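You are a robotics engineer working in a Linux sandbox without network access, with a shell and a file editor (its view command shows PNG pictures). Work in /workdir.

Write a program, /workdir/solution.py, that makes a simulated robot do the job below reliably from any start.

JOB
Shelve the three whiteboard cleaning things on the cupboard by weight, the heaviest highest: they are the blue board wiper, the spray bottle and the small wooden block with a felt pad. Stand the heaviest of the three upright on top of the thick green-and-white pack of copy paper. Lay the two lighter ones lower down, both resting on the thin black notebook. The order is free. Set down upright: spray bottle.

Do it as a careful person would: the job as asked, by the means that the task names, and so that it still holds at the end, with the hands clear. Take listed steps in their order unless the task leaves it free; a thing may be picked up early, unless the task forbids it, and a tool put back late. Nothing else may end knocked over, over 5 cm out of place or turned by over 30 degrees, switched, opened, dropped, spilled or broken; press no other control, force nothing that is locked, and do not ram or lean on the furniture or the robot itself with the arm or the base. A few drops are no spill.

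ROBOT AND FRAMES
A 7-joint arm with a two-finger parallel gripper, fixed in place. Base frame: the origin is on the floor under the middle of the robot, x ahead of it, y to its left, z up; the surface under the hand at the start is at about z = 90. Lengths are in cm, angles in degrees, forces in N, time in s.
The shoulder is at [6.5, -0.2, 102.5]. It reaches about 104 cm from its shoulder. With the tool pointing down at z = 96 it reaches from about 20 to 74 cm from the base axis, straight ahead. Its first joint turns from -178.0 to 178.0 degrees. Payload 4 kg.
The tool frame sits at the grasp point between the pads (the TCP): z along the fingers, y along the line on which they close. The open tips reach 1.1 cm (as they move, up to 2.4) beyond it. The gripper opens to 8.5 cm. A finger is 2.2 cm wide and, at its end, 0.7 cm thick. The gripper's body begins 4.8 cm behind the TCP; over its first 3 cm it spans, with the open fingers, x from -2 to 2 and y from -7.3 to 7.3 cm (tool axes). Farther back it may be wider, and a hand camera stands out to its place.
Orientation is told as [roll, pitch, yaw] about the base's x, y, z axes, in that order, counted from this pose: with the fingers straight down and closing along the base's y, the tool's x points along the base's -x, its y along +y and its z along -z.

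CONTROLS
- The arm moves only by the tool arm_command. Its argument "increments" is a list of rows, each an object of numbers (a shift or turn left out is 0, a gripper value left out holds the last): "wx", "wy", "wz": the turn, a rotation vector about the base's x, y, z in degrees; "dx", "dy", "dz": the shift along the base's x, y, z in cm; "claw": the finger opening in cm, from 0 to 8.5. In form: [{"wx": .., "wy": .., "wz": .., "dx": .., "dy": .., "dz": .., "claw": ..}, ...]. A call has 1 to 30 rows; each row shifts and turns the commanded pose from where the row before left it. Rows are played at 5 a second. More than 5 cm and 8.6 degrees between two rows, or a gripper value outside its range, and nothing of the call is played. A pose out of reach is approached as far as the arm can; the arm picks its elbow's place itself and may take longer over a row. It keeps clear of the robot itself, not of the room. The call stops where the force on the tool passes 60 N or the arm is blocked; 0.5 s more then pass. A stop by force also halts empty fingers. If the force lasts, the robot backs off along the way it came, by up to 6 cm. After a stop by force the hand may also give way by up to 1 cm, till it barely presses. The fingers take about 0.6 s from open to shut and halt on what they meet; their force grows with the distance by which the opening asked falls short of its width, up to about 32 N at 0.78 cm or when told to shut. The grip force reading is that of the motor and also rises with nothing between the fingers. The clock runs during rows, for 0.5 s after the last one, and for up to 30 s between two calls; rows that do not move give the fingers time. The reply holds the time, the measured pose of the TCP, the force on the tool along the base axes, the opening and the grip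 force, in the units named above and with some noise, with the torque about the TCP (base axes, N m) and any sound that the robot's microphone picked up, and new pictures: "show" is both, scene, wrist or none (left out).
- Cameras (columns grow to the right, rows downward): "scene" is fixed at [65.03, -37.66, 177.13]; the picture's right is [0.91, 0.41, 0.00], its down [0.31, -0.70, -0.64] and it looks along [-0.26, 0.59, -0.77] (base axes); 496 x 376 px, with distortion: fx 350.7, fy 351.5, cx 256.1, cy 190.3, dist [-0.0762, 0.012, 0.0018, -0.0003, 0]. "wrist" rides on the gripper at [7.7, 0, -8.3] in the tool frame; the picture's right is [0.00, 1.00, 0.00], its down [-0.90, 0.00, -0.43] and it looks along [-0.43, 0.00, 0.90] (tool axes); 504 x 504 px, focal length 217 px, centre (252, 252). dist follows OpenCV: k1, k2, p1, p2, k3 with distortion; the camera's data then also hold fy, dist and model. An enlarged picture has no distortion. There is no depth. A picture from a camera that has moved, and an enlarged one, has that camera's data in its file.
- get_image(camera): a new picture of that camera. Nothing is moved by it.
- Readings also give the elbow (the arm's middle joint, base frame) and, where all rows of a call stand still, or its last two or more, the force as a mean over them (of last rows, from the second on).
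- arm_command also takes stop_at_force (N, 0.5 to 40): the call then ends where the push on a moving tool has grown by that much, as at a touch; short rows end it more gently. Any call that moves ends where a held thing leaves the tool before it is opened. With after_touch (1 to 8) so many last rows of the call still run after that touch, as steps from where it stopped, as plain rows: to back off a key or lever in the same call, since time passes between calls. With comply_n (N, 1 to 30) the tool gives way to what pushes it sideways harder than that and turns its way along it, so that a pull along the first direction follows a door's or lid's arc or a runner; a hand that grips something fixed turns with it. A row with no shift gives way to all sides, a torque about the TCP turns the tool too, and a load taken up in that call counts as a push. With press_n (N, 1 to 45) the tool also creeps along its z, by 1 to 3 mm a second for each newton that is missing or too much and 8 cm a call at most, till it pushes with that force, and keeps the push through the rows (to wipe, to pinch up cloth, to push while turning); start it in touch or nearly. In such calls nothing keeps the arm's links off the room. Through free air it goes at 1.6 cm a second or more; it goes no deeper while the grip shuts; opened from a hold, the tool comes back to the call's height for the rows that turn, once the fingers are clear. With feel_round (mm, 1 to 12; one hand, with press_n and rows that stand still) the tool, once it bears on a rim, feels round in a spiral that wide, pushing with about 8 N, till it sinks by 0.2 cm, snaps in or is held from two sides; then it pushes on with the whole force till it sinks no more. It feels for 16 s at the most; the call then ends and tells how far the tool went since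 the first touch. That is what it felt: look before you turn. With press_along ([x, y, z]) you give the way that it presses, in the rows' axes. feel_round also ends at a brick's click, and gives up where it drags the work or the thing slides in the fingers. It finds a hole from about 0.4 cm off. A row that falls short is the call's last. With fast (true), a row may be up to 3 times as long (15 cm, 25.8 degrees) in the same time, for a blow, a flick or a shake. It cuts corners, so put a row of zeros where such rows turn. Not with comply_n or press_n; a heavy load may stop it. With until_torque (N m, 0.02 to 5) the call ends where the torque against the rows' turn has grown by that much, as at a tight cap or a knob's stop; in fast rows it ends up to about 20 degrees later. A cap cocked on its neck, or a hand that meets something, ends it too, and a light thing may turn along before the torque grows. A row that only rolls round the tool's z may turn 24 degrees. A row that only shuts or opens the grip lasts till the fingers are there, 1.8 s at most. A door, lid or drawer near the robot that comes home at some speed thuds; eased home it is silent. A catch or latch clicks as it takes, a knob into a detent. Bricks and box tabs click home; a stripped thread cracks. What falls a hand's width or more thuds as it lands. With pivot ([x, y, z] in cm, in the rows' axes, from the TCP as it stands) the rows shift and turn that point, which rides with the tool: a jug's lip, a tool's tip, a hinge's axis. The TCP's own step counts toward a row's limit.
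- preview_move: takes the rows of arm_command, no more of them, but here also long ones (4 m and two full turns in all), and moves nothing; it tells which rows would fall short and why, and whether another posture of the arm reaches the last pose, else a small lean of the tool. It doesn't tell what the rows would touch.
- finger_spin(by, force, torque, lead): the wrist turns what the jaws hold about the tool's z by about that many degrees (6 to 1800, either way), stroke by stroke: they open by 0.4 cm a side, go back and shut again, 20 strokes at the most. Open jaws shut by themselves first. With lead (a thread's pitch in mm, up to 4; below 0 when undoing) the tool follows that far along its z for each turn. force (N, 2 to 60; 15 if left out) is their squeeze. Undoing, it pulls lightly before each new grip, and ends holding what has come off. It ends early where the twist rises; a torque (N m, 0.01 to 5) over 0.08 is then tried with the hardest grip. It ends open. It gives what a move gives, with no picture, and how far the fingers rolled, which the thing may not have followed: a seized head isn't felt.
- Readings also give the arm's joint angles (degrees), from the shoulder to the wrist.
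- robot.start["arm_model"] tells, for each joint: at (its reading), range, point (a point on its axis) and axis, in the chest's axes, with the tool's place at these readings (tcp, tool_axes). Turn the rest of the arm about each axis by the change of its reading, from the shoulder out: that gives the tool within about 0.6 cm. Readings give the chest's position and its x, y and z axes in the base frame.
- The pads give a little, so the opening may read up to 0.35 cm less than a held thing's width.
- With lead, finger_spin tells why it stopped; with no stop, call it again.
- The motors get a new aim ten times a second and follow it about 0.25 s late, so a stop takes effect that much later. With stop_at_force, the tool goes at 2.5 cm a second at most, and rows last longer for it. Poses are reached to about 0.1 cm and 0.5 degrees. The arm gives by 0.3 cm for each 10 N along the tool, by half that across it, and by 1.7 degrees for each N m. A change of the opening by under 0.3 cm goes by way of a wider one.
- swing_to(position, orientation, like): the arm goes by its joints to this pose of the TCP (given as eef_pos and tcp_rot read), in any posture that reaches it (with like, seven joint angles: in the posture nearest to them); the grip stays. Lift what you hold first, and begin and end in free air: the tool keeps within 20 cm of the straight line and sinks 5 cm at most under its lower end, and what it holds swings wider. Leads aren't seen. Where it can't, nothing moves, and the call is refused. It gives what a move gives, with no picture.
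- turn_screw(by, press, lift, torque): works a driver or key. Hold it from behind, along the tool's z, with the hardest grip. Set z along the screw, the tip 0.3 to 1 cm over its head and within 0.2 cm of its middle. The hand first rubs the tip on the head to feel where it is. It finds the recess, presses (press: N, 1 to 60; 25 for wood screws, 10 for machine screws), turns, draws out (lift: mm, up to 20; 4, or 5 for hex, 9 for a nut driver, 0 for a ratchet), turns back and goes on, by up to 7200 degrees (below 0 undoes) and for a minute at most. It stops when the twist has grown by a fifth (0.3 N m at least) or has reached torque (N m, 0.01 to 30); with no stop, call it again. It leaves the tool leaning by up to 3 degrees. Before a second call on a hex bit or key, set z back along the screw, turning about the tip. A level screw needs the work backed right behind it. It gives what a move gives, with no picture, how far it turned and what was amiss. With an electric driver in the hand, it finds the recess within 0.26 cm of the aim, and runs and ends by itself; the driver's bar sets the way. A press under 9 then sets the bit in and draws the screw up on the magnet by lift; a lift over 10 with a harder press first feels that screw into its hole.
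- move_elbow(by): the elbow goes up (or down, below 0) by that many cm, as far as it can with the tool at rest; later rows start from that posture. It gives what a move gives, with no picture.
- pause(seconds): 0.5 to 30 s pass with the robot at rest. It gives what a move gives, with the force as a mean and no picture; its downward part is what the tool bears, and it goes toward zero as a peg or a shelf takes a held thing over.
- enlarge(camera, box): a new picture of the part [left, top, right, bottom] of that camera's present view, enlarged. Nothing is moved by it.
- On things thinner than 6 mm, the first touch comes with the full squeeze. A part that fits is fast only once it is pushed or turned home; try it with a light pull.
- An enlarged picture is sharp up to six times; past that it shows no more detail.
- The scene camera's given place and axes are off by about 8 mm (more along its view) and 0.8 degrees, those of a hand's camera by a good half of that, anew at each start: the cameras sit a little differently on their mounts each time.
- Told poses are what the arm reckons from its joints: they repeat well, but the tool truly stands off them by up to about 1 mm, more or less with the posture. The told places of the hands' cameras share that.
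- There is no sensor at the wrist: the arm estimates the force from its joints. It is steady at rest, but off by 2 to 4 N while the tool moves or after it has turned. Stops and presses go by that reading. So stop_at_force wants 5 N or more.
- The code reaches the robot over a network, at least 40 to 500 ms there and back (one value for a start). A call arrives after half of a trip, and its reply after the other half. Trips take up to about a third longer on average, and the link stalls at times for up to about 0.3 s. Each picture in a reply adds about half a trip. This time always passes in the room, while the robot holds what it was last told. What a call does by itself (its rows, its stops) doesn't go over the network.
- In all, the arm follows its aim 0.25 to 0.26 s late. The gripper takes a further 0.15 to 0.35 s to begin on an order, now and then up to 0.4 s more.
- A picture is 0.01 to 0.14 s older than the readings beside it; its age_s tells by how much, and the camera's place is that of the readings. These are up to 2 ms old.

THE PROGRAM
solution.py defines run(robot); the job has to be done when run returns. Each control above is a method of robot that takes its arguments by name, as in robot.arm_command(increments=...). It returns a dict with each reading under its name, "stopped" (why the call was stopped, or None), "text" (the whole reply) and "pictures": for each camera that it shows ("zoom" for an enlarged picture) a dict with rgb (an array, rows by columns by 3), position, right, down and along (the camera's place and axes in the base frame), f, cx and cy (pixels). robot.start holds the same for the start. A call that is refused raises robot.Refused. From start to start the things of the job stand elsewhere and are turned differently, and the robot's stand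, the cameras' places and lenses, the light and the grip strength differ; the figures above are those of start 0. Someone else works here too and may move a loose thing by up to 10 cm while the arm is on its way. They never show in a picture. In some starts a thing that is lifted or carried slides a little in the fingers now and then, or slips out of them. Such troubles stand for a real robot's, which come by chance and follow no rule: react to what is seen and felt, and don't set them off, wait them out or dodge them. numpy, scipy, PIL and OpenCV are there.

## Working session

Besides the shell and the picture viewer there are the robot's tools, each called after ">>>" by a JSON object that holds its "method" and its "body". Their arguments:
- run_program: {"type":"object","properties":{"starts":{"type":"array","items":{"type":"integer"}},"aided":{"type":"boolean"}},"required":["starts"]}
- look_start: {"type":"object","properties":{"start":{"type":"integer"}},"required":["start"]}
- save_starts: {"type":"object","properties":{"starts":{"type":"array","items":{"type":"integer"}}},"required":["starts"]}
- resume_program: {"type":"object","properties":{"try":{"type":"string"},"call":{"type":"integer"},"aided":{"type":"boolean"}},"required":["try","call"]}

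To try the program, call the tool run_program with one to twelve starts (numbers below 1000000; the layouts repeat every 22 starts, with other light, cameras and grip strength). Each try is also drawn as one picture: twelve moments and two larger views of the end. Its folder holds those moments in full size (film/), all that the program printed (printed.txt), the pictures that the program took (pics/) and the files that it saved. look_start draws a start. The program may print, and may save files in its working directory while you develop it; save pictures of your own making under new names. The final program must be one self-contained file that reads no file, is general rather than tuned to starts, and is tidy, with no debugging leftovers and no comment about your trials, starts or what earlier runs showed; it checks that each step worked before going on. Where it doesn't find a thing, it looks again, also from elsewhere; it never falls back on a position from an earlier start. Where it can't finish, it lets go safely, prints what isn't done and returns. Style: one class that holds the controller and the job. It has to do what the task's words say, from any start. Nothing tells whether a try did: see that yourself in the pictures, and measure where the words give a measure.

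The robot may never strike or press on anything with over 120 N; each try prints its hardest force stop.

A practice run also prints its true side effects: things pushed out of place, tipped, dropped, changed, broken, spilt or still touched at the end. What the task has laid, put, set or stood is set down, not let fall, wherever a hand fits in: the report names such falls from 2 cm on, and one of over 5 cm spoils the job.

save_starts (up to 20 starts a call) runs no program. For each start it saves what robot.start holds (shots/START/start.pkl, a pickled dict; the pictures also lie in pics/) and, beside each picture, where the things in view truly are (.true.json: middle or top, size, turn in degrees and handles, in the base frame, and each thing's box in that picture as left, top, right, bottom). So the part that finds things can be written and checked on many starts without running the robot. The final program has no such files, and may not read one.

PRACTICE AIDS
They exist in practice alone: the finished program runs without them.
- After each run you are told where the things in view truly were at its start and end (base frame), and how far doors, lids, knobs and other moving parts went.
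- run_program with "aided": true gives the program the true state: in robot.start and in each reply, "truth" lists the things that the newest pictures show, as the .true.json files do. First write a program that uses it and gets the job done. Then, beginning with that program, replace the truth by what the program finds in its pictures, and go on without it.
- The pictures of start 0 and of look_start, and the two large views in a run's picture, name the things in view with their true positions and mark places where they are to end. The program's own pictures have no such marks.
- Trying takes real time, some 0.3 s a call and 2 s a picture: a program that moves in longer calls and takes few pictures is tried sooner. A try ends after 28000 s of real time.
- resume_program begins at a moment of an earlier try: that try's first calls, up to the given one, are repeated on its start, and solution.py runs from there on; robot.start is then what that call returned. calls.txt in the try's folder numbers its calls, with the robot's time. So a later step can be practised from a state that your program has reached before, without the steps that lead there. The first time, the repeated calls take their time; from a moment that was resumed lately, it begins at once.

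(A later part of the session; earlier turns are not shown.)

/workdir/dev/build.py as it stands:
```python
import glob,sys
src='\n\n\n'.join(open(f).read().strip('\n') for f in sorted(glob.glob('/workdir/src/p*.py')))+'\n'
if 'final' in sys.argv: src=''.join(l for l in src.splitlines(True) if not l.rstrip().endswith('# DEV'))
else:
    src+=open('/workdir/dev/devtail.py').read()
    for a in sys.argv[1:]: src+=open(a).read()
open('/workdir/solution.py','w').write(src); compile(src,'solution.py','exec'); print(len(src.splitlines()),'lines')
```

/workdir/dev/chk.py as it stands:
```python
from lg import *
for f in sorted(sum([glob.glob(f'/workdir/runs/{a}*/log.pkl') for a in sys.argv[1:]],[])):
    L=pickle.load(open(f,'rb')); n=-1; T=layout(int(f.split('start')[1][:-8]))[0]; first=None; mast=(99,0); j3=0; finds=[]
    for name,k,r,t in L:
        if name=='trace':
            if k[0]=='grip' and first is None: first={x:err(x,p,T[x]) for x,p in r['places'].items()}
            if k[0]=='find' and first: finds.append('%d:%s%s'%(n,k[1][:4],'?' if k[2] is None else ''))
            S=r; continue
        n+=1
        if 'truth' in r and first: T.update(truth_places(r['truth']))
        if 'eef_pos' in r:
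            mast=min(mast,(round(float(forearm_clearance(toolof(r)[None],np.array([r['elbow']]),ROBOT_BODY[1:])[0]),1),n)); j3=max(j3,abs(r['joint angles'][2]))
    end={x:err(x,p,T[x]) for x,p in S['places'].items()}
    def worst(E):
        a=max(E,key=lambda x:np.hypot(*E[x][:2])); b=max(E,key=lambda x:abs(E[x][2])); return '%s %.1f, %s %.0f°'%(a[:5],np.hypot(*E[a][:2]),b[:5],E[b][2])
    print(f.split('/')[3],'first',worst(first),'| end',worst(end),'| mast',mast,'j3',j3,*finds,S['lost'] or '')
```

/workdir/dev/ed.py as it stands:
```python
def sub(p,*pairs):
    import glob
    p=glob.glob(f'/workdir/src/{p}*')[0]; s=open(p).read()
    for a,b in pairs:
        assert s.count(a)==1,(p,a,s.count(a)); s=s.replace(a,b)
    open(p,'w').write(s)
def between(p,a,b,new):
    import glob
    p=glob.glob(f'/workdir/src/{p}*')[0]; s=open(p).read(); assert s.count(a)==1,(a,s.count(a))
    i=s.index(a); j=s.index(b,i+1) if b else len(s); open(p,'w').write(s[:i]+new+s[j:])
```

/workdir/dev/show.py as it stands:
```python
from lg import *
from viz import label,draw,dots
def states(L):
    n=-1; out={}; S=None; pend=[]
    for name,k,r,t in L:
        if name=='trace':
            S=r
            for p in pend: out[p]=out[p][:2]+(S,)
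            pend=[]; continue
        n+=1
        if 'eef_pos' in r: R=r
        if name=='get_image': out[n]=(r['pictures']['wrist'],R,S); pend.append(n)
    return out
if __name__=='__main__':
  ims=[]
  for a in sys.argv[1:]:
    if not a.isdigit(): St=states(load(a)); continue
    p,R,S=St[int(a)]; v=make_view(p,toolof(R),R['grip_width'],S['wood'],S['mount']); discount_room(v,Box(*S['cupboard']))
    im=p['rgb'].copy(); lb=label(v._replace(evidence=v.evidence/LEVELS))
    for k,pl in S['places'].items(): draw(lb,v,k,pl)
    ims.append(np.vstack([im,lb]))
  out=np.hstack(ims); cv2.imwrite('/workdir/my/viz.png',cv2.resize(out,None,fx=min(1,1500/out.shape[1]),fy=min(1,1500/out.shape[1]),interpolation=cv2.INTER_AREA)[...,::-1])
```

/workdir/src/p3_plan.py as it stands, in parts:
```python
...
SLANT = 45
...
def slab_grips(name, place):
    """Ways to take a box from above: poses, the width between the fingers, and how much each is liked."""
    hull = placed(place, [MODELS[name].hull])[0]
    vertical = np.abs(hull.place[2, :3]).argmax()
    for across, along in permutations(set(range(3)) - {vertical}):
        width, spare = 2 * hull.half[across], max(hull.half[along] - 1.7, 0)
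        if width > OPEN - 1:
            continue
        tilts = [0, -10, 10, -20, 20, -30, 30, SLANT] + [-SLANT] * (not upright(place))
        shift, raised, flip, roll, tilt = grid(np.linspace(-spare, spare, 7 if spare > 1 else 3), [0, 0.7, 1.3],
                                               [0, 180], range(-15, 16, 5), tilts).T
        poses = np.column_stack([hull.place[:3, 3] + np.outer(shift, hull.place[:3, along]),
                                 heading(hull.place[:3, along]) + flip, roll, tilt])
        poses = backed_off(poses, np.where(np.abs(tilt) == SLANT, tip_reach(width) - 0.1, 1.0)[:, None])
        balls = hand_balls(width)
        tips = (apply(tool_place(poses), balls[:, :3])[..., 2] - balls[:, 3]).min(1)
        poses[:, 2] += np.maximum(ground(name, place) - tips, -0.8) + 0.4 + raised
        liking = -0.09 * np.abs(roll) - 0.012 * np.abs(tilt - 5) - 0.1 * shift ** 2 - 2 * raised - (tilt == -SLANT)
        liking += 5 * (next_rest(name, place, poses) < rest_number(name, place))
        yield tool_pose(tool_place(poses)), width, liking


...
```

```bash
cd /workdir/dev; python3 half.py 038; python3 lg.py 038_start314 60 175 | grep -v get_image | cut -c1-140 | sed -n '10,75p'; python3 lg.py 038_start343 135 215 | grep -v get_image | cut -c1-140 | head -40
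```

```text
038_start113 66:boar t54 dz-4.0 w5.41 68:boar t32 dz-4.4 w5.28 70:boar t20 dz-4.3 w5.28 72:boar t9 dz-4.0 w5.28 74:boar t0 dz-3.4 w5.20
038_start341 66:boar t5 dz-0.5 w5.18
038_start343 132:boar t5 dz-4.1 w5.16
038_start361 64:boar t2 dz-2.2 w5.19
22
76 arm_c 7  t180 [ 59.5  12.4 115.  -28.2   0.2  30. ] w 2.4 fz -6.0 
   release spray bottle [ 43.2 -37.  116.6 -88.    0.   30. ] [ 6.4  2.4 -0. ]
78 arm_c 15  t185 [ 57.6  -0.9 115.4 -32.   -0.1  29.9] w 2.4 fz -5.1 
80 arm_c 15  t190 [ 55.7 -14.2 115.9 -36.1  -0.1  29.7] w 2.4 fz -5.4 
82 arm_c 16  t194 [ 46.6 -24.8 119.4 -44.1  -0.   29.8] w 2.4 fz -4.1 
84 arm_c 14  t198 [ 43.1 -37.1 120.1 -88.   -0.1  30.1] w 2.4 fz -4.7 
86 arm_c 24 G t203 [ 43.2 -37.1 117.  -87.9   0.   30. ] w 2.4 fz -2.8 stopped in row 16: the force on the tool changed by as much 
87 arm_c 12 G t204 [ 43.1 -37.1 117.  -87.9   0.   30.1] w 2.4 fz -3.8 stopped in row 3: the force on the tool changed by as much a
88 arm_c 2 claw t206 [ 43.1 -37.1 117.  -87.9   0.   30. ] w 6.36 fz -0.7 
89 arm_c 11  t209 [ 42.9 -32.1 125.6 -87.9   0.   30. ] w 6.36 fz -2.2 
   grip board wiper [33.3 34.1 92.4 28.5  0.  -0. ] [8.5 5.2 8.6]
91 arm_c 2 claw t213 [ 42.9 -32.1 125.6 -87.9   0.   30. ] w 6.36 fz -1.6 
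92 arm_c 10  t216 [ 39.8  -9.9 117.9 -49.1   0.   20. ] w 6.36 fz 0.3 
94 arm_c 10  t219 [ 36.5  12.1 110.1 -10.5   0.    9.8] w 6.36 fz 1.2 
96 arm_c 10  t223 [ 33.3  34.2 102.4  28.4   0.1  -0.2] w 6.36 fz 0.7 
98 arm_c 2 claw t225 [ 33.3  34.2 102.3  28.3   0.1  -0.2] w 8.52 fz 0.7 
99 arm_c 6 G t227 [33.4 34.1 99.9 27.9  0.1 -0.2] w 8.52 fz -0.5 
101 arm_c 6 G t230 [33.4 34.1 97.3 27.9  0.1 -0.2] w 8.52 fz 0.1 
   find board wiper (array([42.98, 38.9 , 90.  ]), np.float64(1.0), array([ 0.48,  0.1 , -0.71]))
103 arm_c 11  t233 [ 33.4  34.2 107.3  27.9   0.1  -0.2] w 8.52 fz -2.4 
   grip board wiper [38.5 36.5 92.4 28.4  0.  45. ] [8.5 5.2 8.9]
105 arm_c 2 claw t237 [ 33.4  34.2 107.3  27.9   0.1  -0.2] w 8.52 fz -1.9 
106 arm_c 10  t240 [32.1 33.1 99.5 28.3  0.1 44.7] w 8.52 fz 1.4 
108 arm_c 2 claw t242 [32.2 33.1 99.5 28.2  0.  44.7] w 8.52 fz 1.0 
109 arm_c 6 G t244 [33.8 34.1 97.7 27.7  0.  44.6] w 8.52 fz -0.6 
111 arm_c 6 G t247 [35.4 34.9 96.  27.7  0.  44.6] w 8.52 fz 0.1 
113 arm_c 5 G t250 [36.9 35.8 94.2 27.7  0.  44.6] w 8.52 fz 1.5 
115 arm_c 6 G t252 [39.  36.7 92.4 28.2 -0.1 44.6] w 8.52 fz 1.0 
117 arm_c 2 claw t255 [39.  36.7 92.5 28.3 -0.1 44.7] w 5.19 fz -0.1 
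118 arm_c 21  t260 [ 39.   36.8 102.9  28.3   0.   44.7] w 5.19 fz -2.9 
   release board wiper [ 40.4 -13.4  93.7  35.4   0.   45. ] [ 7.2  5.2 -0.8]
   release board wiper [ 32.5  43.6  92.4 -30.2   0.   45. ] [ 7.2  5.2 -1.5]
120 arm_c 5  t266 [ 35.9  39.7 102.5  18.    0.   44.8] w 5.19 fz 0.4 
122 arm_c 13  t270 [ 32.4  43.7 102.8 -30.3  -0.1  44.6] w 5.19 fz 0.7 
124 arm_c 30 G t277 [ 32.4  43.7  92.5 -30.2  -0.1  45.2] w 5.19 fz 0.0 stopped in row 27: the force on the tool changed by as much 
125 arm_c 11 G t278 [ 32.4  43.7  92.5 -30.3   0.1  45.2] w 5.19 fz 2.0 stopped in row 3: the force on the tool changed by as much a
126 arm_c 2 claw t280 [ 32.4  43.7  92.5 -30.3   0.1  44.7] w 7.2 fz -0.2 
127 arm_c 11  t282 [ 26.2  47.3  99.6 -30.3   0.1  44.8] w 7.2 fz -0.2 
   grip board wiper [ 32.6  43.5  92.4 -30.3   0.   45. ] [8.5 5.2 9.6]
129 arm_c 2 claw t287 [ 26.3  47.3  99.6 -30.3   0.1  44.8] w 7.2 fz 0.1 
130 arm_c 2  t288 [ 26.5  47.1  99.5 -30.3   0.1  44.8] w 7.2 fz 0.0 
132 arm_c 2 claw t290 [ 26.5  47.   99.4 -30.3  -0.3  44.4] w 8.49 fz 0.9 
133 arm_c 6 G t292 [ 28.   46.1  97.7 -29.8  -0.3  44.5] w 8.49 fz 0.2 
135 arm_c 5 G t294 [ 29.5  45.2  96.  -29.9  -0.4  44.5] w 8.49 fz -1.4 
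137 arm_c 6 G t297 [ 31.1  44.3  94.2 -30.4  -0.3  44.5] w 8.49 fz 0.0 
139 arm_c 5 G t300 [ 32.6  43.4  92.5 -30.3  -0.3  44.5] w 8.49 fz 0.9 
141 arm_c 2 claw t303 [ 32.6  43.4  92.5 -30.2  -0.2  44.4] w 5.19 fz 0.9 
142 arm_c 21  t306 [ 32.6  43.4  98.1 -30.2  -0.1  44.5] w 0.0 fz 0.6 stopped in row 13: the held thing left the tool; the command
143 arm_c 11  t309 [ 26.4  47.  105.2 -30.2  -0.2  44.4] w 0.0 fz 1.1 
145 arm_c 11  t313 [ 32.6  35.8 115.1   3.5   0.1  26.2] w 0.0 fz -1.0 
147 arm_c 11  t317 [ 38.8  24.5 124.9  36.8   0.    8.1] w 0.0 fz -0.4 
149 arm_c 2 claw t320 [ 38.8  24.6 124.9  36.8  -0.1   8.1] w 8.52 fz -0.9 
150 arm_c 9  t323 [ 46.7   3.7 125.    5.1   0.3   7.9] w 8.52 fz 0.6 
152 arm_c 10  t328 [ 42.4 -18.8 125.  -27.3   0.1   7.7] w 8.52 fz 0.8 
   find board wiper (array([36.98, 40.74, 90.  ]), np.float64(1.0), array([ 0.18, -0.26, -0.19]))
   grip board wiper [ 32.4  43.4  92.4 -30.2   0.   45. ] [8.5 5.2 9.6]
154 arm_c 2 claw t344 [ 42.4 -18.8 125.  -27.3   0.1   7.7] w 8.52 fz 1.2 
155 arm_c 10  t347 [ 37.1   3.1 116.5 -28.3  -0.1  20. ] w 8.52 fz -1.4 
157 arm_c 10  t351 [ 31.6  25.1 108.  -29.1   0.   32.3] w 8.52 fz 2.4 
159 arm_c 10  t355 [ 26.3  47.   99.5 -30.2  -0.1  44.8] w 8.52 fz 0.2 
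161 arm_c 2 claw t357 [ 26.3  47.   99.5 -30.2   0.   44.8] w 8.52 fz 0.0 
162 arm_c 5 G t358 [ 27.7  46.2  97.8 -30.7   0.   44.9] w 8.52 fz 1.5 
164 arm_c 6 G t361 [ 29.4  45.2  96.  -30.7   0.   44.9] w 8.52 fz -1.2 
166 arm_c 6 G t364 [ 30.9  44.2  94.2 -30.7  -0.1  44.9] w 8.52 fz -1.0 
168 arm_c 6 G t366 [ 32.5  43.3  92.5 -30.8  -0.1  44.9] w 8.52 fz 1.5 
170 arm_c 2 claw t369 [ 32.5  43.3  92.6 -30.7   0.   44.8] w 5.19 fz 2.1 
135 arm_c 11  t304 [ 56.3 -11.4 113.2 -83.1  -0.2  -0.1] w 0.0 fz -2.7 
137 arm_c 14  t308 [ 43.3 -23.4 126.  -32.    0.3  15. ] w 0.0 fz -1.6 
139 arm_c 2 claw t311 [ 43.4 -23.3 126.  -32.1   0.   14.9] w 8.52 fz 0.0 
140 arm_c 10  t314 [ 50.   -0.9 126.   -1.1  -0.2  14.9] w 8.52 fz -1.5 
142 arm_c 10  t318 [ 44.   22.3 126.   30.4   0.   14.8] w 8.52 fz -1.3 
   find board wiper (array([55.92, -7.86, 91.3 ]), np.float64(1.0), array([ 0.02,  0.14, -0.16]))
   grip board wiper [ 56.4 -11.7  93.7 -83.2   0.   -0. ] [8.5 5.2 8.6]
144 arm_c 2 claw t332 [ 44.1  22.2 126.   30.3   0.   14.9] w 8.52 fz -1.1 
145 arm_c 13  t336 [ 50.2   5.3 114.8 -26.5   0.    7.4] w 8.52 fz -3.0 
147 arm_c 13  t340 [ 56.4 -11.7 103.8 -83.1  -0.1  -0. ] w 8.52 fz 0.3 
149 arm_c 2 claw t342 [ 56.4 -11.6 103.8 -83.   -0.1  -0. ] w 8.52 fz 0.2 
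150 arm_c 6 G t344 [ 56.4 -11.6 101.2 -83.   -0.1  -0. ] w 8.52 fz 0.4 
152 arm_c 6 G t346 [ 56.4 -11.6  98.7 -83.   -0.1  -0. ] w 8.52 fz -2.0 
154 arm_c 6 G t349 [ 56.4 -11.6  96.1 -83.   -0.2   0. ] w 8.52 fz 0.5 
156 arm_c 6 G t351 [ 56.4 -11.6  93.6 -82.6  -0.2  -0. ] w 8.52 fz 0.6 
158 arm_c 2 claw t354 [ 56.4 -11.6  93.7 -82.6   0.   -0. ] w 5.19 fz 1.4 
159 arm_c 20  t359 [ 56.4 -11.6 103.2 -82.5   0.   -0. ] w 5.19 fz 1.8 
   release board wiper [ 56.6 -11.6  93.7 -83.8   0.   -0. ] [ 7.2  5.2 -0.2]
161 arm_c 2  t361 [ 56.6 -11.6 103.1 -83.6   0.    0.1] w 5.19 fz 1.9 
163 arm_c 30 G t367 [ 56.6 -11.6  93.7 -83.6   0.    0.1] w 5.19 fz -2.5 stopped in row 27: the force on the tool changed by as much 
164 arm_c 10 G t369 [ 56.6 -11.6  93.7 -83.6   0.    0.1] w 5.19 fz 0.5 stopped in row 3: the force on the tool changed by as much a
165 arm_c 2 claw t370 [ 56.6 -11.6  93.7 -83.6   0.    0.1] w 7.2 fz 0.0 
166 arm_c 11  t373 [ 56.7 -11.6 103.7 -83.6   0.    0.1] w 7.2 fz 0.9 
   grip felt block [ 32.3  21.8  92.5 -14.    0.   45. ] [8.5 4.7 8.3]
168 arm_c 2 claw t381 [ 56.7 -11.6 103.6 -83.6   0.    0.1] w 7.2 fz 1.1 
169 arm_c 3  t383 [ 50.8  -8.7 103.  -83.6   4.7   8.3] w 7.2 fz 1.3 
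171 arm_c 12  t386 [ 38.1   7.3 101.2 -49.    2.2  26.6] w 7.2 fz 1.7 
173 arm_c 12  t390 [ 25.5  23.4  99.4 -14.    0.   44.6] w 7.2 fz 2.0 
175 arm_c 2 claw t393 [ 25.5  23.4  99.5 -14.    0.1  44.6] w 8.52 fz 2.3 
176 arm_c 6 G t395 [ 27.2  22.9  97.7 -13.1   0.1  44.6] w 8.49 fz 0.3 
178 arm_c 6 G t399 [ 28.9  22.7  96.  -15.1   0.1  44.6] w 8.49 fz 0.6 
180 arm_c 6 G t402 [ 30.7  22.2  94.3 -15.1   0.1  44.6] w 8.52 fz -1.6 
182 arm_c 5 G t404 [ 32.4  21.8  92.5 -15.    0.1  44.5] w 8.52 fz -1.3 
184 arm_c 2 claw t407 [ 32.3  21.8  92.5 -15.    0.1  44.6] w 4.71 fz -2.0 
185 arm_c 16  t411 [ 32.3  21.7 100.5 -15.1   0.1  44.6] w 4.71 fz -0.9 
   release felt block [ 65.4  -3.   93.8 -83.3  -0.   45. ] [ 6.7  4.7 -1.1]
187 arm_c 4  t415 [ 31.2  20.2 100.7 -28.9   0.3  44.8] w 4.68 fz -0.4 
189 arm_c 17  t420 [ 37.2   6.  101.7 -39.2   0.1  44.6] w 4.68 fz -0.8 
191 arm_c 14  t425 [ 49.3   1.2 103.4 -52.7  -0.1  45. ] w 4.68 fz -1.3 
193 arm_c 14  t429 [ 61.4  -3.5 105.  -66.5   0.1  44.7] w 4.68 fz -1.8 
```

```bash
cd /workdir/dev; python3 lg.py 038_start113 62 82 | grep -v get_image | cut -c1-140; python3 lg.py 038_start343 128 134 | grep -v get_image | cut -c1-140;python3 lg.py 038_start343 193 212 | grep -v get_image | cut -c1-140; python3 lg.py 038_start361 60 72 | grep -v get_image | cut -c1-140; python3 chk.py 038 | cut -c1-200;  python3 show.py 038_start113 65 67 69 71 75 80
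```

```text
63 arm_c 6 G t134 [25.  51.4 92.3 48.7  0.1  0.1] w 7.44 fz -0.3 
65 arm_c 2 claw t136 [25.  51.4 92.3 48.8  0.1 -0. ] w 5.2 fz -0.5 
66 arm_c 20  t141 [ 24.9  51.4 101.9  48.8   0.1   0.2] w 5.41 fz -0.2 
   release board wiper [56.5 34.9 93.4 62.7  0.  46. ] [ 7.2  5.2 -0.4]
68 arm_c 11  t145 [ 33.7  48.6 104.9  51.8  -0.2  23.1] w 5.28 fz 0.5 
70 arm_c 15  t149 [ 45.1  41.8 103.9  57.2  -0.2  34.4] w 5.28 fz 0.5 
72 arm_c 15  t153 [ 56.6  34.9 103.   62.9  -0.4  46.1] w 5.28 fz 1.2 
74 arm_c 30 G t159 [56.7 34.9 93.9 62.7 -0.7 47. ] w 5.2 fz 0.1 stopped in row 26: the force on the tool changed by as much 
75 arm_c 12 G t160 [56.7 34.9 94.  62.5 -0.5 46.7] w 5.2 fz 2.9 stopped in row 3: the force on the tool changed by as much a
76 arm_c 2 claw t162 [56.6 34.8 93.8 63.  -0.1 45.8] w 7.2 fz 0.8 
77 arm_c 11  t164 [ 53.2  28.4 100.7  63.   -0.1  45.8] w 7.2 fz 0.6 
79 arm_c 7  t167 [ 48.4  25.6 113.4  47.1   0.2  30.2] w 7.2 fz 1.9 
81 arm_c 7  t170 [ 43.6  22.8 125.9  30.9   0.5  14.3] w 7.2 fz 0.8 
128 arm_c 17  t286 [ 34.2  23.5 106.8  15.1   0.1  -0.1] w 5.19 fz 0.1 
130 arm_c 21  t292 [ 40.1   6.  100.6 -37.7   0.    0.2] w 5.19 fz -0.3 
132 arm_c 26  t299 [ 56.3 -11.4 103.4 -83.1  -0.2  -0.1] w 5.16 fz 1.1 
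   release board wiper [ 55.5  -3.   93.5  95.    0.  -40. ] [ 7.2  5.2 -0.7]
134 arm_c 30 G t301 [ 56.3 -11.4 103.2 -83.1  -0.2  -0.1] w 0.0 fz -0.8 stopped in row 1: the held thing left the tool; the commande
193 arm_c 14  t429 [ 61.4  -3.5 105.  -66.5   0.1  44.7] w 4.68 fz -1.8 
195 arm_c 6  t432 [ 65.3  -3.1 101.7 -83.7   0.1  44.7] w 4.68 fz 0.8 
197 arm_c 30 G t439 [ 65.4  -3.1  93.8 -83.6   0.1  44.7] w 4.68 fz -1.6 stopped in row 26: the force on the tool changed by as much 
198 arm_c 11 G t440 [ 65.4  -3.1  93.8 -83.6   0.1  44.7] w 4.68 fz 0.7 stopped in row 4: the force on the tool changed by as much a
199 arm_c 2 claw t442 [ 65.4  -3.1  93.8 -83.6   0.1  44.7] w 6.72 fz 0.3 
200 arm_c 11  t445 [ 64.5   3.9 101.  -83.5   0.2  44.7] w 6.72 fz 0.6 
202 arm_c 14  t450 [ 55.   15.6 114.4 -24.1  -0.2  34.7] w 6.72 fz -1.5 
204 arm_c 14  t454 [ 45.4  27.3 128.   34.8   0.   24.1] w 6.72 fz 0.5 
206 arm_c 2 claw t457 [ 45.4  27.3 128.   34.8   0.   24.1] w 8.52 fz 0.8 
207 arm_c 7  t459 [ 49.5  10.5 128.   13.8  -0.1  24.5] w 8.52 fz 0.7 
209 arm_c 7  t462 [ 53.5  -6.3 128.   -7.1   0.2  24.3] w 8.52 fz 0.9 
211 arm_c 10  t467 [ 44.5 -28.5 128.  -36.1   0.3  24.2] w 8.52 fz -1.2 
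   end
61 arm_c 6 G t146 [25.7 59.2 92.5 60.1  0.2 20. ] w 6.86 fz 2.3 
63 arm_c 2 claw t150 [25.7 59.2 92.6 60.1  0.2 20.1] w 5.19 fz 1.8 
64 arm_c 20  t155 [ 25.7  59.2 102.2  60.1   0.2  20.1] w 5.19 fz -0.5 
   release board wiper [ 38.5  41.2  93.8 -39.2   0.   24. ] [ 7.2  5.2 -0.4]
66 arm_c 14  t160 [ 32.1  50.2 102.8  10.4   0.2  22. ] w 5.19 fz -0.3 
68 arm_c 14  t165 [ 38.5  41.3 103.5 -39.1   0.2  24.2] w 5.19 fz -0.5 
70 arm_c 30 G t172 [ 38.6  41.3  95.8 -39.2   0.1  24.2] w 5.19 fz 1.7 stopped in row 21: the force on the tool changed by as much 
71 arm_c 18 G t173 [ 38.6  41.2  95.8 -39.2   0.1  24.2] w 5.19 fz 0.3 stopped in row 3: the force on the tool changed by as much a
72 arm_c 2 claw t175 [ 38.6  41.2  95.8 -39.2   0.1  24.2] w 7.22 fz -0.7 
038_start113 first pack  0.5, spray 2° | end books 0.5, spray 1° | mast (4.7, 11) j3 63.4 116:felt 
038_start138 first pack  0.7, spray -4° | end pack  0.4, pack  -1° | mast (5.5, 125) j3 99.6 
038_start314 first pack  0.7, spray -4° | end books 0.8, books -2° | mast (5.5, 18) j3 97.9 58:spra 102:boar 153:boar 
038_start341 first pack  0.4, spray 1° | end books 0.4, books -2° | mast (4.5, 11) j3 39.1 
038_start343 first noteb 0.6, spray -3° | end books 0.5, felt  2° | mast (4.8, 173) j3 37.9 47:spra 106:boar 143:boar 
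038_start344 first pack  0.5, felt  3° | end pack  0.4, felt  -2° | mast (-0.4, 0) j3 41.6 
038_start355 first pack  0.6, felt  2° | end glue  0.6, spray 1° | mast (5.0, 11) j3 31.5 
038_start361 first pack  0.6, spray 2° | end pack  0.6, noteb -1° | mast (3.5, 130) j3 21.3 105:felt Traceback (most recent call last):
  File "/workdir/dev/show.py", line 18, in <module>
    p,R,S=St[int(a)]; v=make_view(p,toolof(R),R['grip_width'],S['wood'],S['mount']); discount_room(v,Box(*S['cupboard']))
          ~~^^^^^^^^
KeyError: 65
```

View /workdir/my/viz.png

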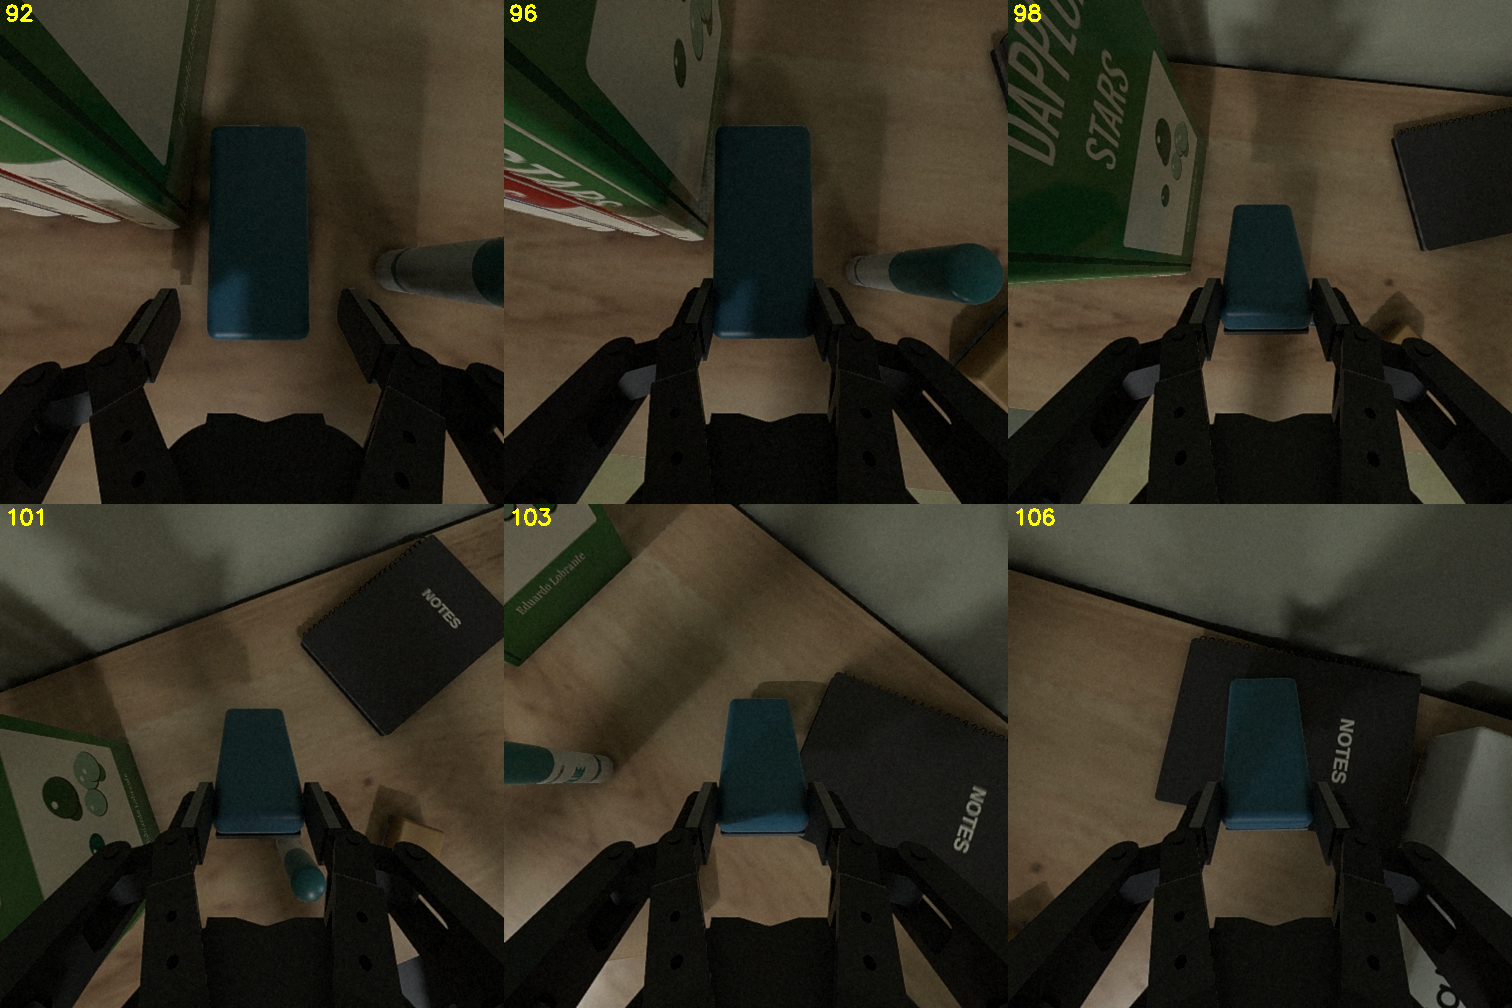

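```bash
cd /workdir/dev; cat > e44.py <<'E'
from ed import *
sub('p3',("""        liking = -0.09 * np.abs(roll) - 0.012 * np.abs(tilt - 5) - 0.1 * shift ** 2 - 2 * raised - (tilt == -SLANT)
""","""        liking = -0.09 * np.abs(roll) - 0.012 * np.abs(tilt - 5) - (tilt == -SLANT)
        liking -= 0.2 * np.abs(shift) + 0.1 * shift ** 2 + 2 * raised
"""))
E
python3 e44.py; cat x_flip.py x_tip.py; python3 build.py x_flip.py
```

```text
def _hook(s):
    orig=s.shelve; done=[]
    def shelve(name):
        if name not in done:
            done.append(name); R=MODELS[name].rests; R.reverse()
            try:
                for _ in range(4):
                    if name in s.lost:
                        R.reverse(); s.survey(); R.reverse()
                    if rest_number(name,s.places[name])==0: break
                    s.pick_up(name); s.put_away(True)
            finally: R.reverse()
            print("FLIPPED",name,rest_number(name,s.places[name])); s.lose(name)
        orig(name)
    s.shelve=shelve
    del SHELF[BOTTLE]
def _hook(s):
    orig=s.put_away; done=[]
    def put_away(aside=False):
        if done or s.load.name!=BOTTLE: return orig(aside)
        done.append(1); rng=np.random.default_rng(int(s.robot.start['pictures']['wrist']['rgb'].sum()))
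        rel=s.choose_release(s.load,s.pose); route=plan_route(s.pose,rel.pose+LIFT*UP,s.opening,s.load,s.obstacles(),s.cupboard)
        cum=np.r_[0,np.cumsum(strides(route))]; d=cum[-1]*rng.uniform(0.15,0.75)
        for p in route[1:][cum[1:]<d]: s.move(p,2)
        s.move(np.array([np.interp(d,cum,c) for c in route.T]),2)
        place=s.tool@s.load.seat; body=fill_with_balls(MODELS[BOTTLE].parts); opts=[]
        for a in rng.permutation(np.arange(0,360,15)):
            u=level_place((0,0,0),a)[:3,0]; R=Rotation.from_rotvec(np.radians(36)*np.cross([0,0,1],u)).as_matrix(); piv=place[:3,3]+[0,0,8]
            new=make_place(piv,R)@make_place(-piv)@place; t=(new@np.linalg.inv(s.load.seat))[None]; end=new[:3,3]+np.outer(np.linspace(0,23,9),u); end[:,2]=95
            if reach(t[None],s.obstacles())[0]>3 and clearance(t,hand_balls(5.),s.obstacles()+[s.cupboard])[0]>1 and clearance(new[None],body,s.obstacles())[0]>0.3 and distance(end[5]-[0,0,20],s.cupboard)<0 and distance(end,solids({GLUE:s.places[GLUE]})[0]).min()>7: opts.append((a,t[0]))
        s.move(tool_pose(opts[0][1]),1.5); s.lose(BOTTLE); s.set_fingers(8.5); raise Setback("TIPPED toward %d"%opts[0][0])
    s.put_away=put_away
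    del SHELF[WIPER],SHELF[BLOCK]
1519 lines
```

>>> {"method": "run_program", "body": {"starts": [225,346,359], "aided": true}}

```text
start 225: the program ran to its end; ended at 747 s after 317 calls; force stops 0; side effects: none; picture: runs/039_start225/film.png
truly, at the start (base frame, cm): alcohol spray bottle middle [22.7, 51.3, 101.2], turned -142.0 degrees; ream of paper middle [66.1, 7.6, 92.6], turned -145.0 degrees; felt cleaning block middle [15.8, 30.5, 91.2], turned -69.0 degrees; notebook middle [44.8, 32.2, 90.6], turned 55.0 degrees; board wiper middle [7.0, 47.3, 91.3], turned 98.0 degrees; alcohol spray bottle trigger middle [25.2, 53.2, 108.0], turned to -0.0 degrees (shut 0.0, open 20.0); glue stick middle [22.8, 41.2, 94.8], turned 45.0 degrees; book middle [18.9, 57.9, 101.7], turned -45.0 degrees; book middle [16.3, 60.5, 101.7], turned -45.0 degrees; book middle [13.7, 63.1, 101.7], turned -45.0 degrees
truly, at the end (base frame, cm): alcohol spray bottle middle [22.7, 51.3, 101.2], turned -142.0 degrees; ream of paper middle [66.1, 7.6, 92.6], turned -145.0 degrees; felt cleaning block middle [42.1, 35.2, 92.5], turned -170.0 degrees; notebook middle [44.8, 32.2, 90.6], turned 55.0 degrees; board wiper middle [49.3, 29.8, 92.6], turned 54.0 degrees
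truly, parts that move: alcohol spray bottle trigger turns from 0 (shut) to 20 (open) degrees: -0 at the start, -0 to -0 on the way, -0 at the end
FLIPPED board wiper 2
Setback: the board wiper is no longer where it was
FLIPPED felt block 1

start 346: the program ran to its end; ended at 434 s after 210 calls; force stops 0; side effects: none; picture: runs/039_start346/film.png
truly, at the start (base frame, cm): alcohol spray bottle middle [42.8, 59.6, 101.2], turned -147.0 degrees; ream of paper middle [61.2, 6.8, 92.6], turned -104.0 degrees; felt cleaning block middle [18.4, 41.7, 91.2], turned -34.0 degrees; notebook middle [39.3, 34.4, 90.6], turned 150.0 degrees; board wiper middle [6.4, 53.7, 91.3], turned -88.0 degrees; glue stick middle [26.4, 44.8, 94.8], turned 45.0 degrees; book middle [22.4, 61.4, 101.7], turned -45.0 degrees; book middle [19.8, 64.1, 101.7], turned -45.0 degrees; book middle [17.2, 66.7, 101.7], turned -45.0 degrees; alcohol spray bottle trigger middle [45.4, 61.3, 108.0], turned to -0.0 degrees (shut 0.0, open 20.0)
truly, at the end (base frame, cm): alcohol spray bottle middle [42.8, 59.6, 101.2], turned -147.0 degrees; ream of paper middle [61.2, 6.8, 92.6], turned -104.0 degrees; felt cleaning block middle [42.5, 38.2, 92.5], turned 135.0 degrees; notebook middle [39.3, 34.4, 90.6], turned 150.0 degrees; board wiper middle [36.8, 29.6, 92.6], turned 151.0 degrees; glue stick middle [26.4, 44.8, 94.8], turned 45.0 degrees; book middle [22.4, 61.4, 101.7], turned -45.0 degrees; book middle [19.8, 64.1, 101.7], turned -45.0 degrees; book middle [17.2, 66.7, 101.7], turned -45.0 degrees; alcohol spray bottle trigger middle [45.4, 61.3, 108.0], turned to -0.0 degrees (shut 0.0, open 20.0)
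truly, parts that move: alcohol spray bottle trigger turns from 0 (shut) to 20 (open) degrees: -0 at the start, -0 to -0 on the way, -0 at the end
Setback: the board wiper is no longer where it was
FLIPPED felt block 1

start 359: the program ran to its end; ended at 262 s after 121 calls; force stops 0; side effects: none; picture: runs/039_start359/film.png
truly, at the start (base frame, cm): alcohol spray bottle middle [30.9, 59.4, 101.2], turned -13.0 degrees; ream of paper middle [64.9, 14.7, 92.6], turned 36.0 degrees; felt cleaning block middle [15.8, 39.7, 91.2], turned -157.0 degrees; notebook middle [46.3, 37.5, 90.6], turned -63.0 degrees; board wiper middle [11.9, 49.4, 91.3], turned -159.0 degrees; glue stick middle [22.9, 48.3, 94.8], turned 45.0 degrees; book middle [18.9, 65.0, 101.7], turned -45.0 degrees; book middle [16.3, 67.6, 101.7], turned -45.0 degrees
truly, at the end (base frame, cm): alcohol spray bottle middle [30.9, 59.4, 101.2], turned -13.0 degrees; ream of paper middle [64.9, 14.7, 92.6], turned 36.0 degrees; felt cleaning block middle [52.1, 39.1, 92.5], turned 118.0 degrees; notebook middle [46.3, 37.5, 90.6], turned -63.0 degrees; board wiper middle [42.1, 34.9, 92.6], turned 117.0 degrees; alcohol spray bottle trigger middle [27.9, 60.0, 108.0], turned to -0.0 degrees (shut 0.0, open 20.0); glue stick middle [22.9, 48.3, 94.8], turned 45.0 degrees; book middle [18.9, 65.0, 101.7], turned -45.0 degrees; book middle [16.3, 67.6, 101.7], turned -45.0 degrees; book middle [13.7, 70.2, 101.7], turned -45.0 degrees
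truly, parts that move: alcohol spray bottle trigger turns from 0 (shut) to 20 (open) degrees: -0 at the start, -0 to -0 on the way, -0 at the end
Setback: the board wiper is no longer where it was
Setback: the felt block is no longer where it was
Setback: no grip on the felt block was found
```

```bash
cd /workdir/dev; grep FLIP ../runs/02[45]*/printed.txt; for r in 225 346 359; do echo $r; python3 lg.py 039_start$r | grep -E "grip|release|find (board|felt)|touch" | cut -c1-130; done
```

```text
../runs/025_start225/printed.txt:FLIPPED felt block 5
225
   find board wiper (array([ 6.95, 47.53, 90.  ]), np.float64(1.0), array([-0.05,  0.23,  0.39]))
   find felt block (array([15.99, 30.93, 90.  ]), np.float64(1.0), array([ 0.19,  0.43, -1.32]))
   grip board wiper [ 7.3 46.2 92.7 98.4  5.  45. ] [8.5 5.2 9.4]
   release board wiper [  8.3  43.4  96.9 -45.   -0.4 -45. ] [ 7.2  5.2 -0.6]
   grip board wiper [  7.5  44.3  96.6 128.9   0.   45. ] [8.5 5.2 5.9]
   release board wiper [  8.4  43.4  96.6 135.4   0.   45. ] [ 7.2  5.2 -0.6]
   grip board wiper [  8.   43.3  96.6 129.    0.   45. ] [8.5 5.2 5.8]
   release board wiper [  8.2  43.3  96.6 133.4   0.   45. ] [ 7.2  5.2 -0.6]
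   grip board wiper [  8.1  43.7  96.6 151.3   0.   45. ] [8.4 5.2 5.1]
   release board wiper [  8.2  43.6  96.6 135.7  -0.   45. ] [ 7.2  5.2 -0.5]
   find board wiper (array([ 7.13, 45.95, 95.6 ]), np.float64(0.0), array([ -0.37,   1.65, -51.12]))
   grip board wiper [  8.3  43.5  96.6 114.8   0.   45. ] [ 8.5  5.2 10.4]
   find board wiper (array([ 6.15, 45.69, 95.6 ]), np.float64(0.0), array([ -1.35,   1.39, -32.66]))
   grip board wiper [  8.   43.7  96.6 133.2   0.   45. ] [ 8.5  5.2 10.9]
   release board wiper [  48.5   29.    93.9 -125.6    5.   -45. ] [ 7.2  5.2 -1.9]
   grip felt block [ 16.7  29.3  93.  112.4  10.   45. ] [8.5 4.7 9.1]
   release felt block [ 21.7  31.   95.1 -15.   -0.4 -45. ] [ 6.7  4.7 -0.8]
   grip felt block [20.  31.6 94.2 67.3  0.  10. ] [8.5 2.5 6.3]
   release felt block [20.1 31.5 94.2 73.9 -0.  10. ] [ 4.5  2.5 -0.5]
   grip felt block [20.1 31.5 94.2 69.9  0.  10. ] [8.5 2.5 6.3]
   release felt block [20.1 31.4 94.2 74.1 -0.  10. ] [ 4.5  2.5 -0.5]
   grip felt block [20.  31.4 94.2 73.   0.  10. ] [8.5 2.5 6.3]
   release felt block [20.1 31.4 94.2 74.1  0.  10. ] [ 4.5  2.5 -0.5]
   find felt block (array([19.14, 31.9 , 93.6 ]), np.float64(0.0), array([-0.86,  0.7 , -3.08]))
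   grip felt block [ 21.7  31.   94.6 160.9   0.   45. ] [ 8.5  4.7 10.9]
   release felt block [ 40.9  35.   94.  189.8   1.8 -45. ] [ 6.7  4.7 -0.5]
346
   find board wiper (array([ 6.36, 53.49, 90.  ]), np.float64(1.0), array([-0.04, -0.21,  0.27]))
   find felt block (array([18.49, 41.76, 90.  ]), np.float64(1.0), array([0.09, 0.06, 1.58]))
   grip board wiper [ 6.6 52.2 92.9 92.3 10.  45. ] [8.5 5.2 9. ]
   find board wiper (array([ 1.67, 62.89, 90.  ]), np.float64(1.0), array([-0.23,  0.19,  4.12]))
   grip board wiper [ 1.7 62.8 92.4 96.3  0.  -0. ] [7.4 5.2 5.3]
   release board wiper [ 36.5  29.6  93.7 -28.9   0.   -0. ] [ 7.2  5.2 -0.4]
   grip felt block [ 17.2  42.3  92.5 -33.4   0.   45. ] [ 8.5  4.7 10.5]
   release felt block [ 12.   46.7  95.  -45.    0.4 -45. ] [ 6.7  4.7 -1.2]
   grip felt block [ 10.8  47.9  94.2 222.7   0.   -0. ] [8.5 2.5 6.3]
   release felt block [ 11.1  47.6  94.2 226.2   0.   -0. ] [ 4.5  2.5 -0.5]
   grip felt block [ 11.2  47.3  94.2 226.8   0.   -0. ] [8.5 2.5 6.3]
   release felt block [ 11.2  47.6  94.2 225.2   0.    0. ] [ 4.5  2.5 -0.5]
   grip felt block [ 11.1  47.4  94.2 226.2   0.   -0. ] [8.5 2.5 6.3]
   release felt block [ 11.   47.5  94.2 225.2   0.   -0. ] [ 4.5  2.5 -0.5]
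   find felt block (array([10.33, 48.13, 93.6 ]), np.float64(0.0), array([-0.67,  0.53, -3.33]))
   grip felt block [ 12.1  46.1  94.6 131.7   0.   45. ] [ 7.9  4.7 10.7]
   release felt block [ 43.3  37.4  94.  -44.9  -0.2 -45. ] [ 6.7  4.7 -1.6]
359
   find board wiper (array([11.81, 49.26, 90.  ]), np.float64(1.0), array([-0.09, -0.14,  0.05]))
   find felt block (array([15.92, 39.85, 90.  ]), np.float64(1.0), array([ 0.12,  0.15, -1.59]))
   grip board wiper [11.8 49.3 92.4 21.   0.  -0. ] [8.4 5.2 6. ]
   find felt block (array([-2.96, 31.11, 90.  ]), np.float64(1.0), array([-18.76,  -8.59, -66.45]))
   find board wiper (array([18.27, 52.94, 90.  ]), np.float64(1.0), array([0.27, 0.04, 0.36]))
   find felt block (array([-8.89, 29.22, 90.  ]), np.float64(1.0), array([-24.69, -10.48, -63.87]))
   grip board wiper [14.5 51.5 92.5 21.4  0.  10. ] [8.5 5.2 3.1]
   release board wiper [ 40.4  38.2  93.8 -63.1   0.   10. ] [ 7.2  5.2 -0.4]
   find felt block (array([-17.5 ,  30.58,  90.  ]), np.float64(1.0), array([-33.3 ,  -9.12, -60.21]))
   release board wiper [ 40.4  38.2  93.8 -63.1   0.   10. ] [ 7.2  5.2 -0.2]
   grip felt block [-16.5  31.9  92.1 232.8   0.   45. ] [8.5 7.2 9.6]
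   find felt block (array([-30.21,  23.81,  90.  ]), np.float64(1.0), array([-46.01, -15.89, -67.  ]))
   find felt block (array([16.05, 39.87, 90.  ]), np.float64(1.0), array([ 0.25,  0.17, -2.08]))
   grip felt block [ 16.   39.9  92.5 200.9   0.   -0. ] [8.5 4.7 6.3]
   release felt block [ 52.2  39.   93.8 118.2   0.   -0. ] [ 6.7  4.7 -0.3]
```

```bash
cd /workdir/dev; python3 lg.py 039_start359 14 34 -v | cut -c1-220
```

```text
14 get_image 
15 arm_c 10  t23 [ 51.3  16.  127.9  19.6   0.5  23.9] w 8.53 fz 1.0 
16 get_image 
   find pack of copy paper (array([64.73, 14.21, 90.  ]), np.float64(1.0), array([-0.17, -0.49, -0.91]))
   find notebook (array([46.37, 37.16, 90.  ]), np.float64(1.0), array([ 0.07, -0.34,  0.26]))
   find books (array([16.42, 68.06, 90.  ]), np.float64(1.0), array([0.1 , 0.46, 0.09]))
   find spray bottle (array([31.83, 58.95, 90.  ]), np.float64(1.0), array([ 0.1 , -0.25, -1.93]))
   find board wiper (array([11.81, 49.26, 90.  ]), np.float64(1.0), array([-0.09, -0.14,  0.05]))
   find glue stick (array([22.87, 48.13, 90.  ]), np.float64(1.0), array([-0.03, -0.17, -0.21]))
   find felt block (array([15.92, 39.85, 90.  ]), np.float64(1.0), array([ 0.12,  0.15, -1.59]))
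   grip board wiper [11.8 49.3 92.4 21.   0.  -0. ] [8.4 5.2 6. ]
17 arm_c 2 claw t54 [ 51.2  16.  128.   19.6   0.4  24. ] w 8.53 fz 1.3 
18 arm_c 8  t57 [ 38.   27.1 119.5  20.    0.   16. ] w 8.53 fz 1.0 
19 get_image 
       pack 0.71>0.72(0.9) 0.3; note 0.85>0.86(1.0) 0.2; glue 0.55>0.56(1.0) 0.1;
20 arm_c 8  t60 [ 24.9  38.2 111.   20.5   0.    7.8] w 8.53 fz 1.2 
21 get_image 
       note 0.94>0.94(0.7) 0.3; boar 0.66>0.67(0.4) 0.1; glue 0.57>0.58(1.0) 0.1; felt 0.53>0.54(1.0) 0.2;
22 arm_c 8  t63 [ 11.8  49.1 102.5  21.   -0.2  -0. ] w 8.53 fz 3.1 
23 get_image 
       boar 0.77>0.77(1.0) 0.1; glue 0.57>0.63(1.0) 0.1; felt -0.28>-0.07(1.0) 2.6;
   find felt block (array([-2.96, 31.11, 90.  ]), np.float64(1.0), array([-18.76,  -8.59, -66.45]))
24 arm_c 2 claw t65 [ 11.8  49.1 102.5  21.   -0.1  -0. ] w 8.53 fz 2.9 
25 arm_c 6 G t67 [11.8 49.2 99.9 20.5 -0.1 -0.1] w 8.53 fz 0.3 
26 get_image 
       boar 0.75>0.76(1.0) 0.1; glue 0.60>0.62(0.9) 0.1;
27 arm_c 5 G t69 [11.8 49.2 97.4 20.5 -0.1 -0. ] w 8.53 fz 0.0 
28 get_image 
       boar -0.34>0.57(1.0) 5.0; glue 0.64>0.67(0.6) 0.1;
   find board wiper (array([18.27, 52.94, 90.  ]), np.float64(1.0), array([0.27, 0.04, 0.36]))
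29 arm_c 11  t72 [ 11.9  49.2 107.5  20.5   0.   -0. ] w 8.53 fz -1.0 
30 get_image 
       boar 0.83>0.84(1.0) 0.3; glue 0.57>0.57(1.0) 0.1; felt -0.55>0.59(0.6) 5.0;
   find felt block (array([-8.89, 29.22, 90.  ]), np.float64(1.0), array([-24.69, -10.48, -63.87]))
   grip board wiper [14.5 51.5 92.5 21.4  0.  10. ] [8.5 5.2 3.1]
31 arm_c 2 claw t77 [ 11.9  49.2 107.4  20.5  -0.1  -0. ] w 8.53 fz -1.1 
32 arm_c 3  t78 [ 12.9  50.8 102.4  21.4   0.1   9.9] w 8.53 fz -0.3 
33 get_image 
       boar 0.83>0.83(1.0) 0.3; glue 0.63>0.64(1.0) 0.0;
34 arm_c 2 claw t80 [ 12.9  50.8 102.4  21.4   0.2   9.9] w 8.53 fz -0.3 
```

```bash
cd /workdir/dev; python3 show.py 039_start359 21 23 30
```

```text
(no output)
```

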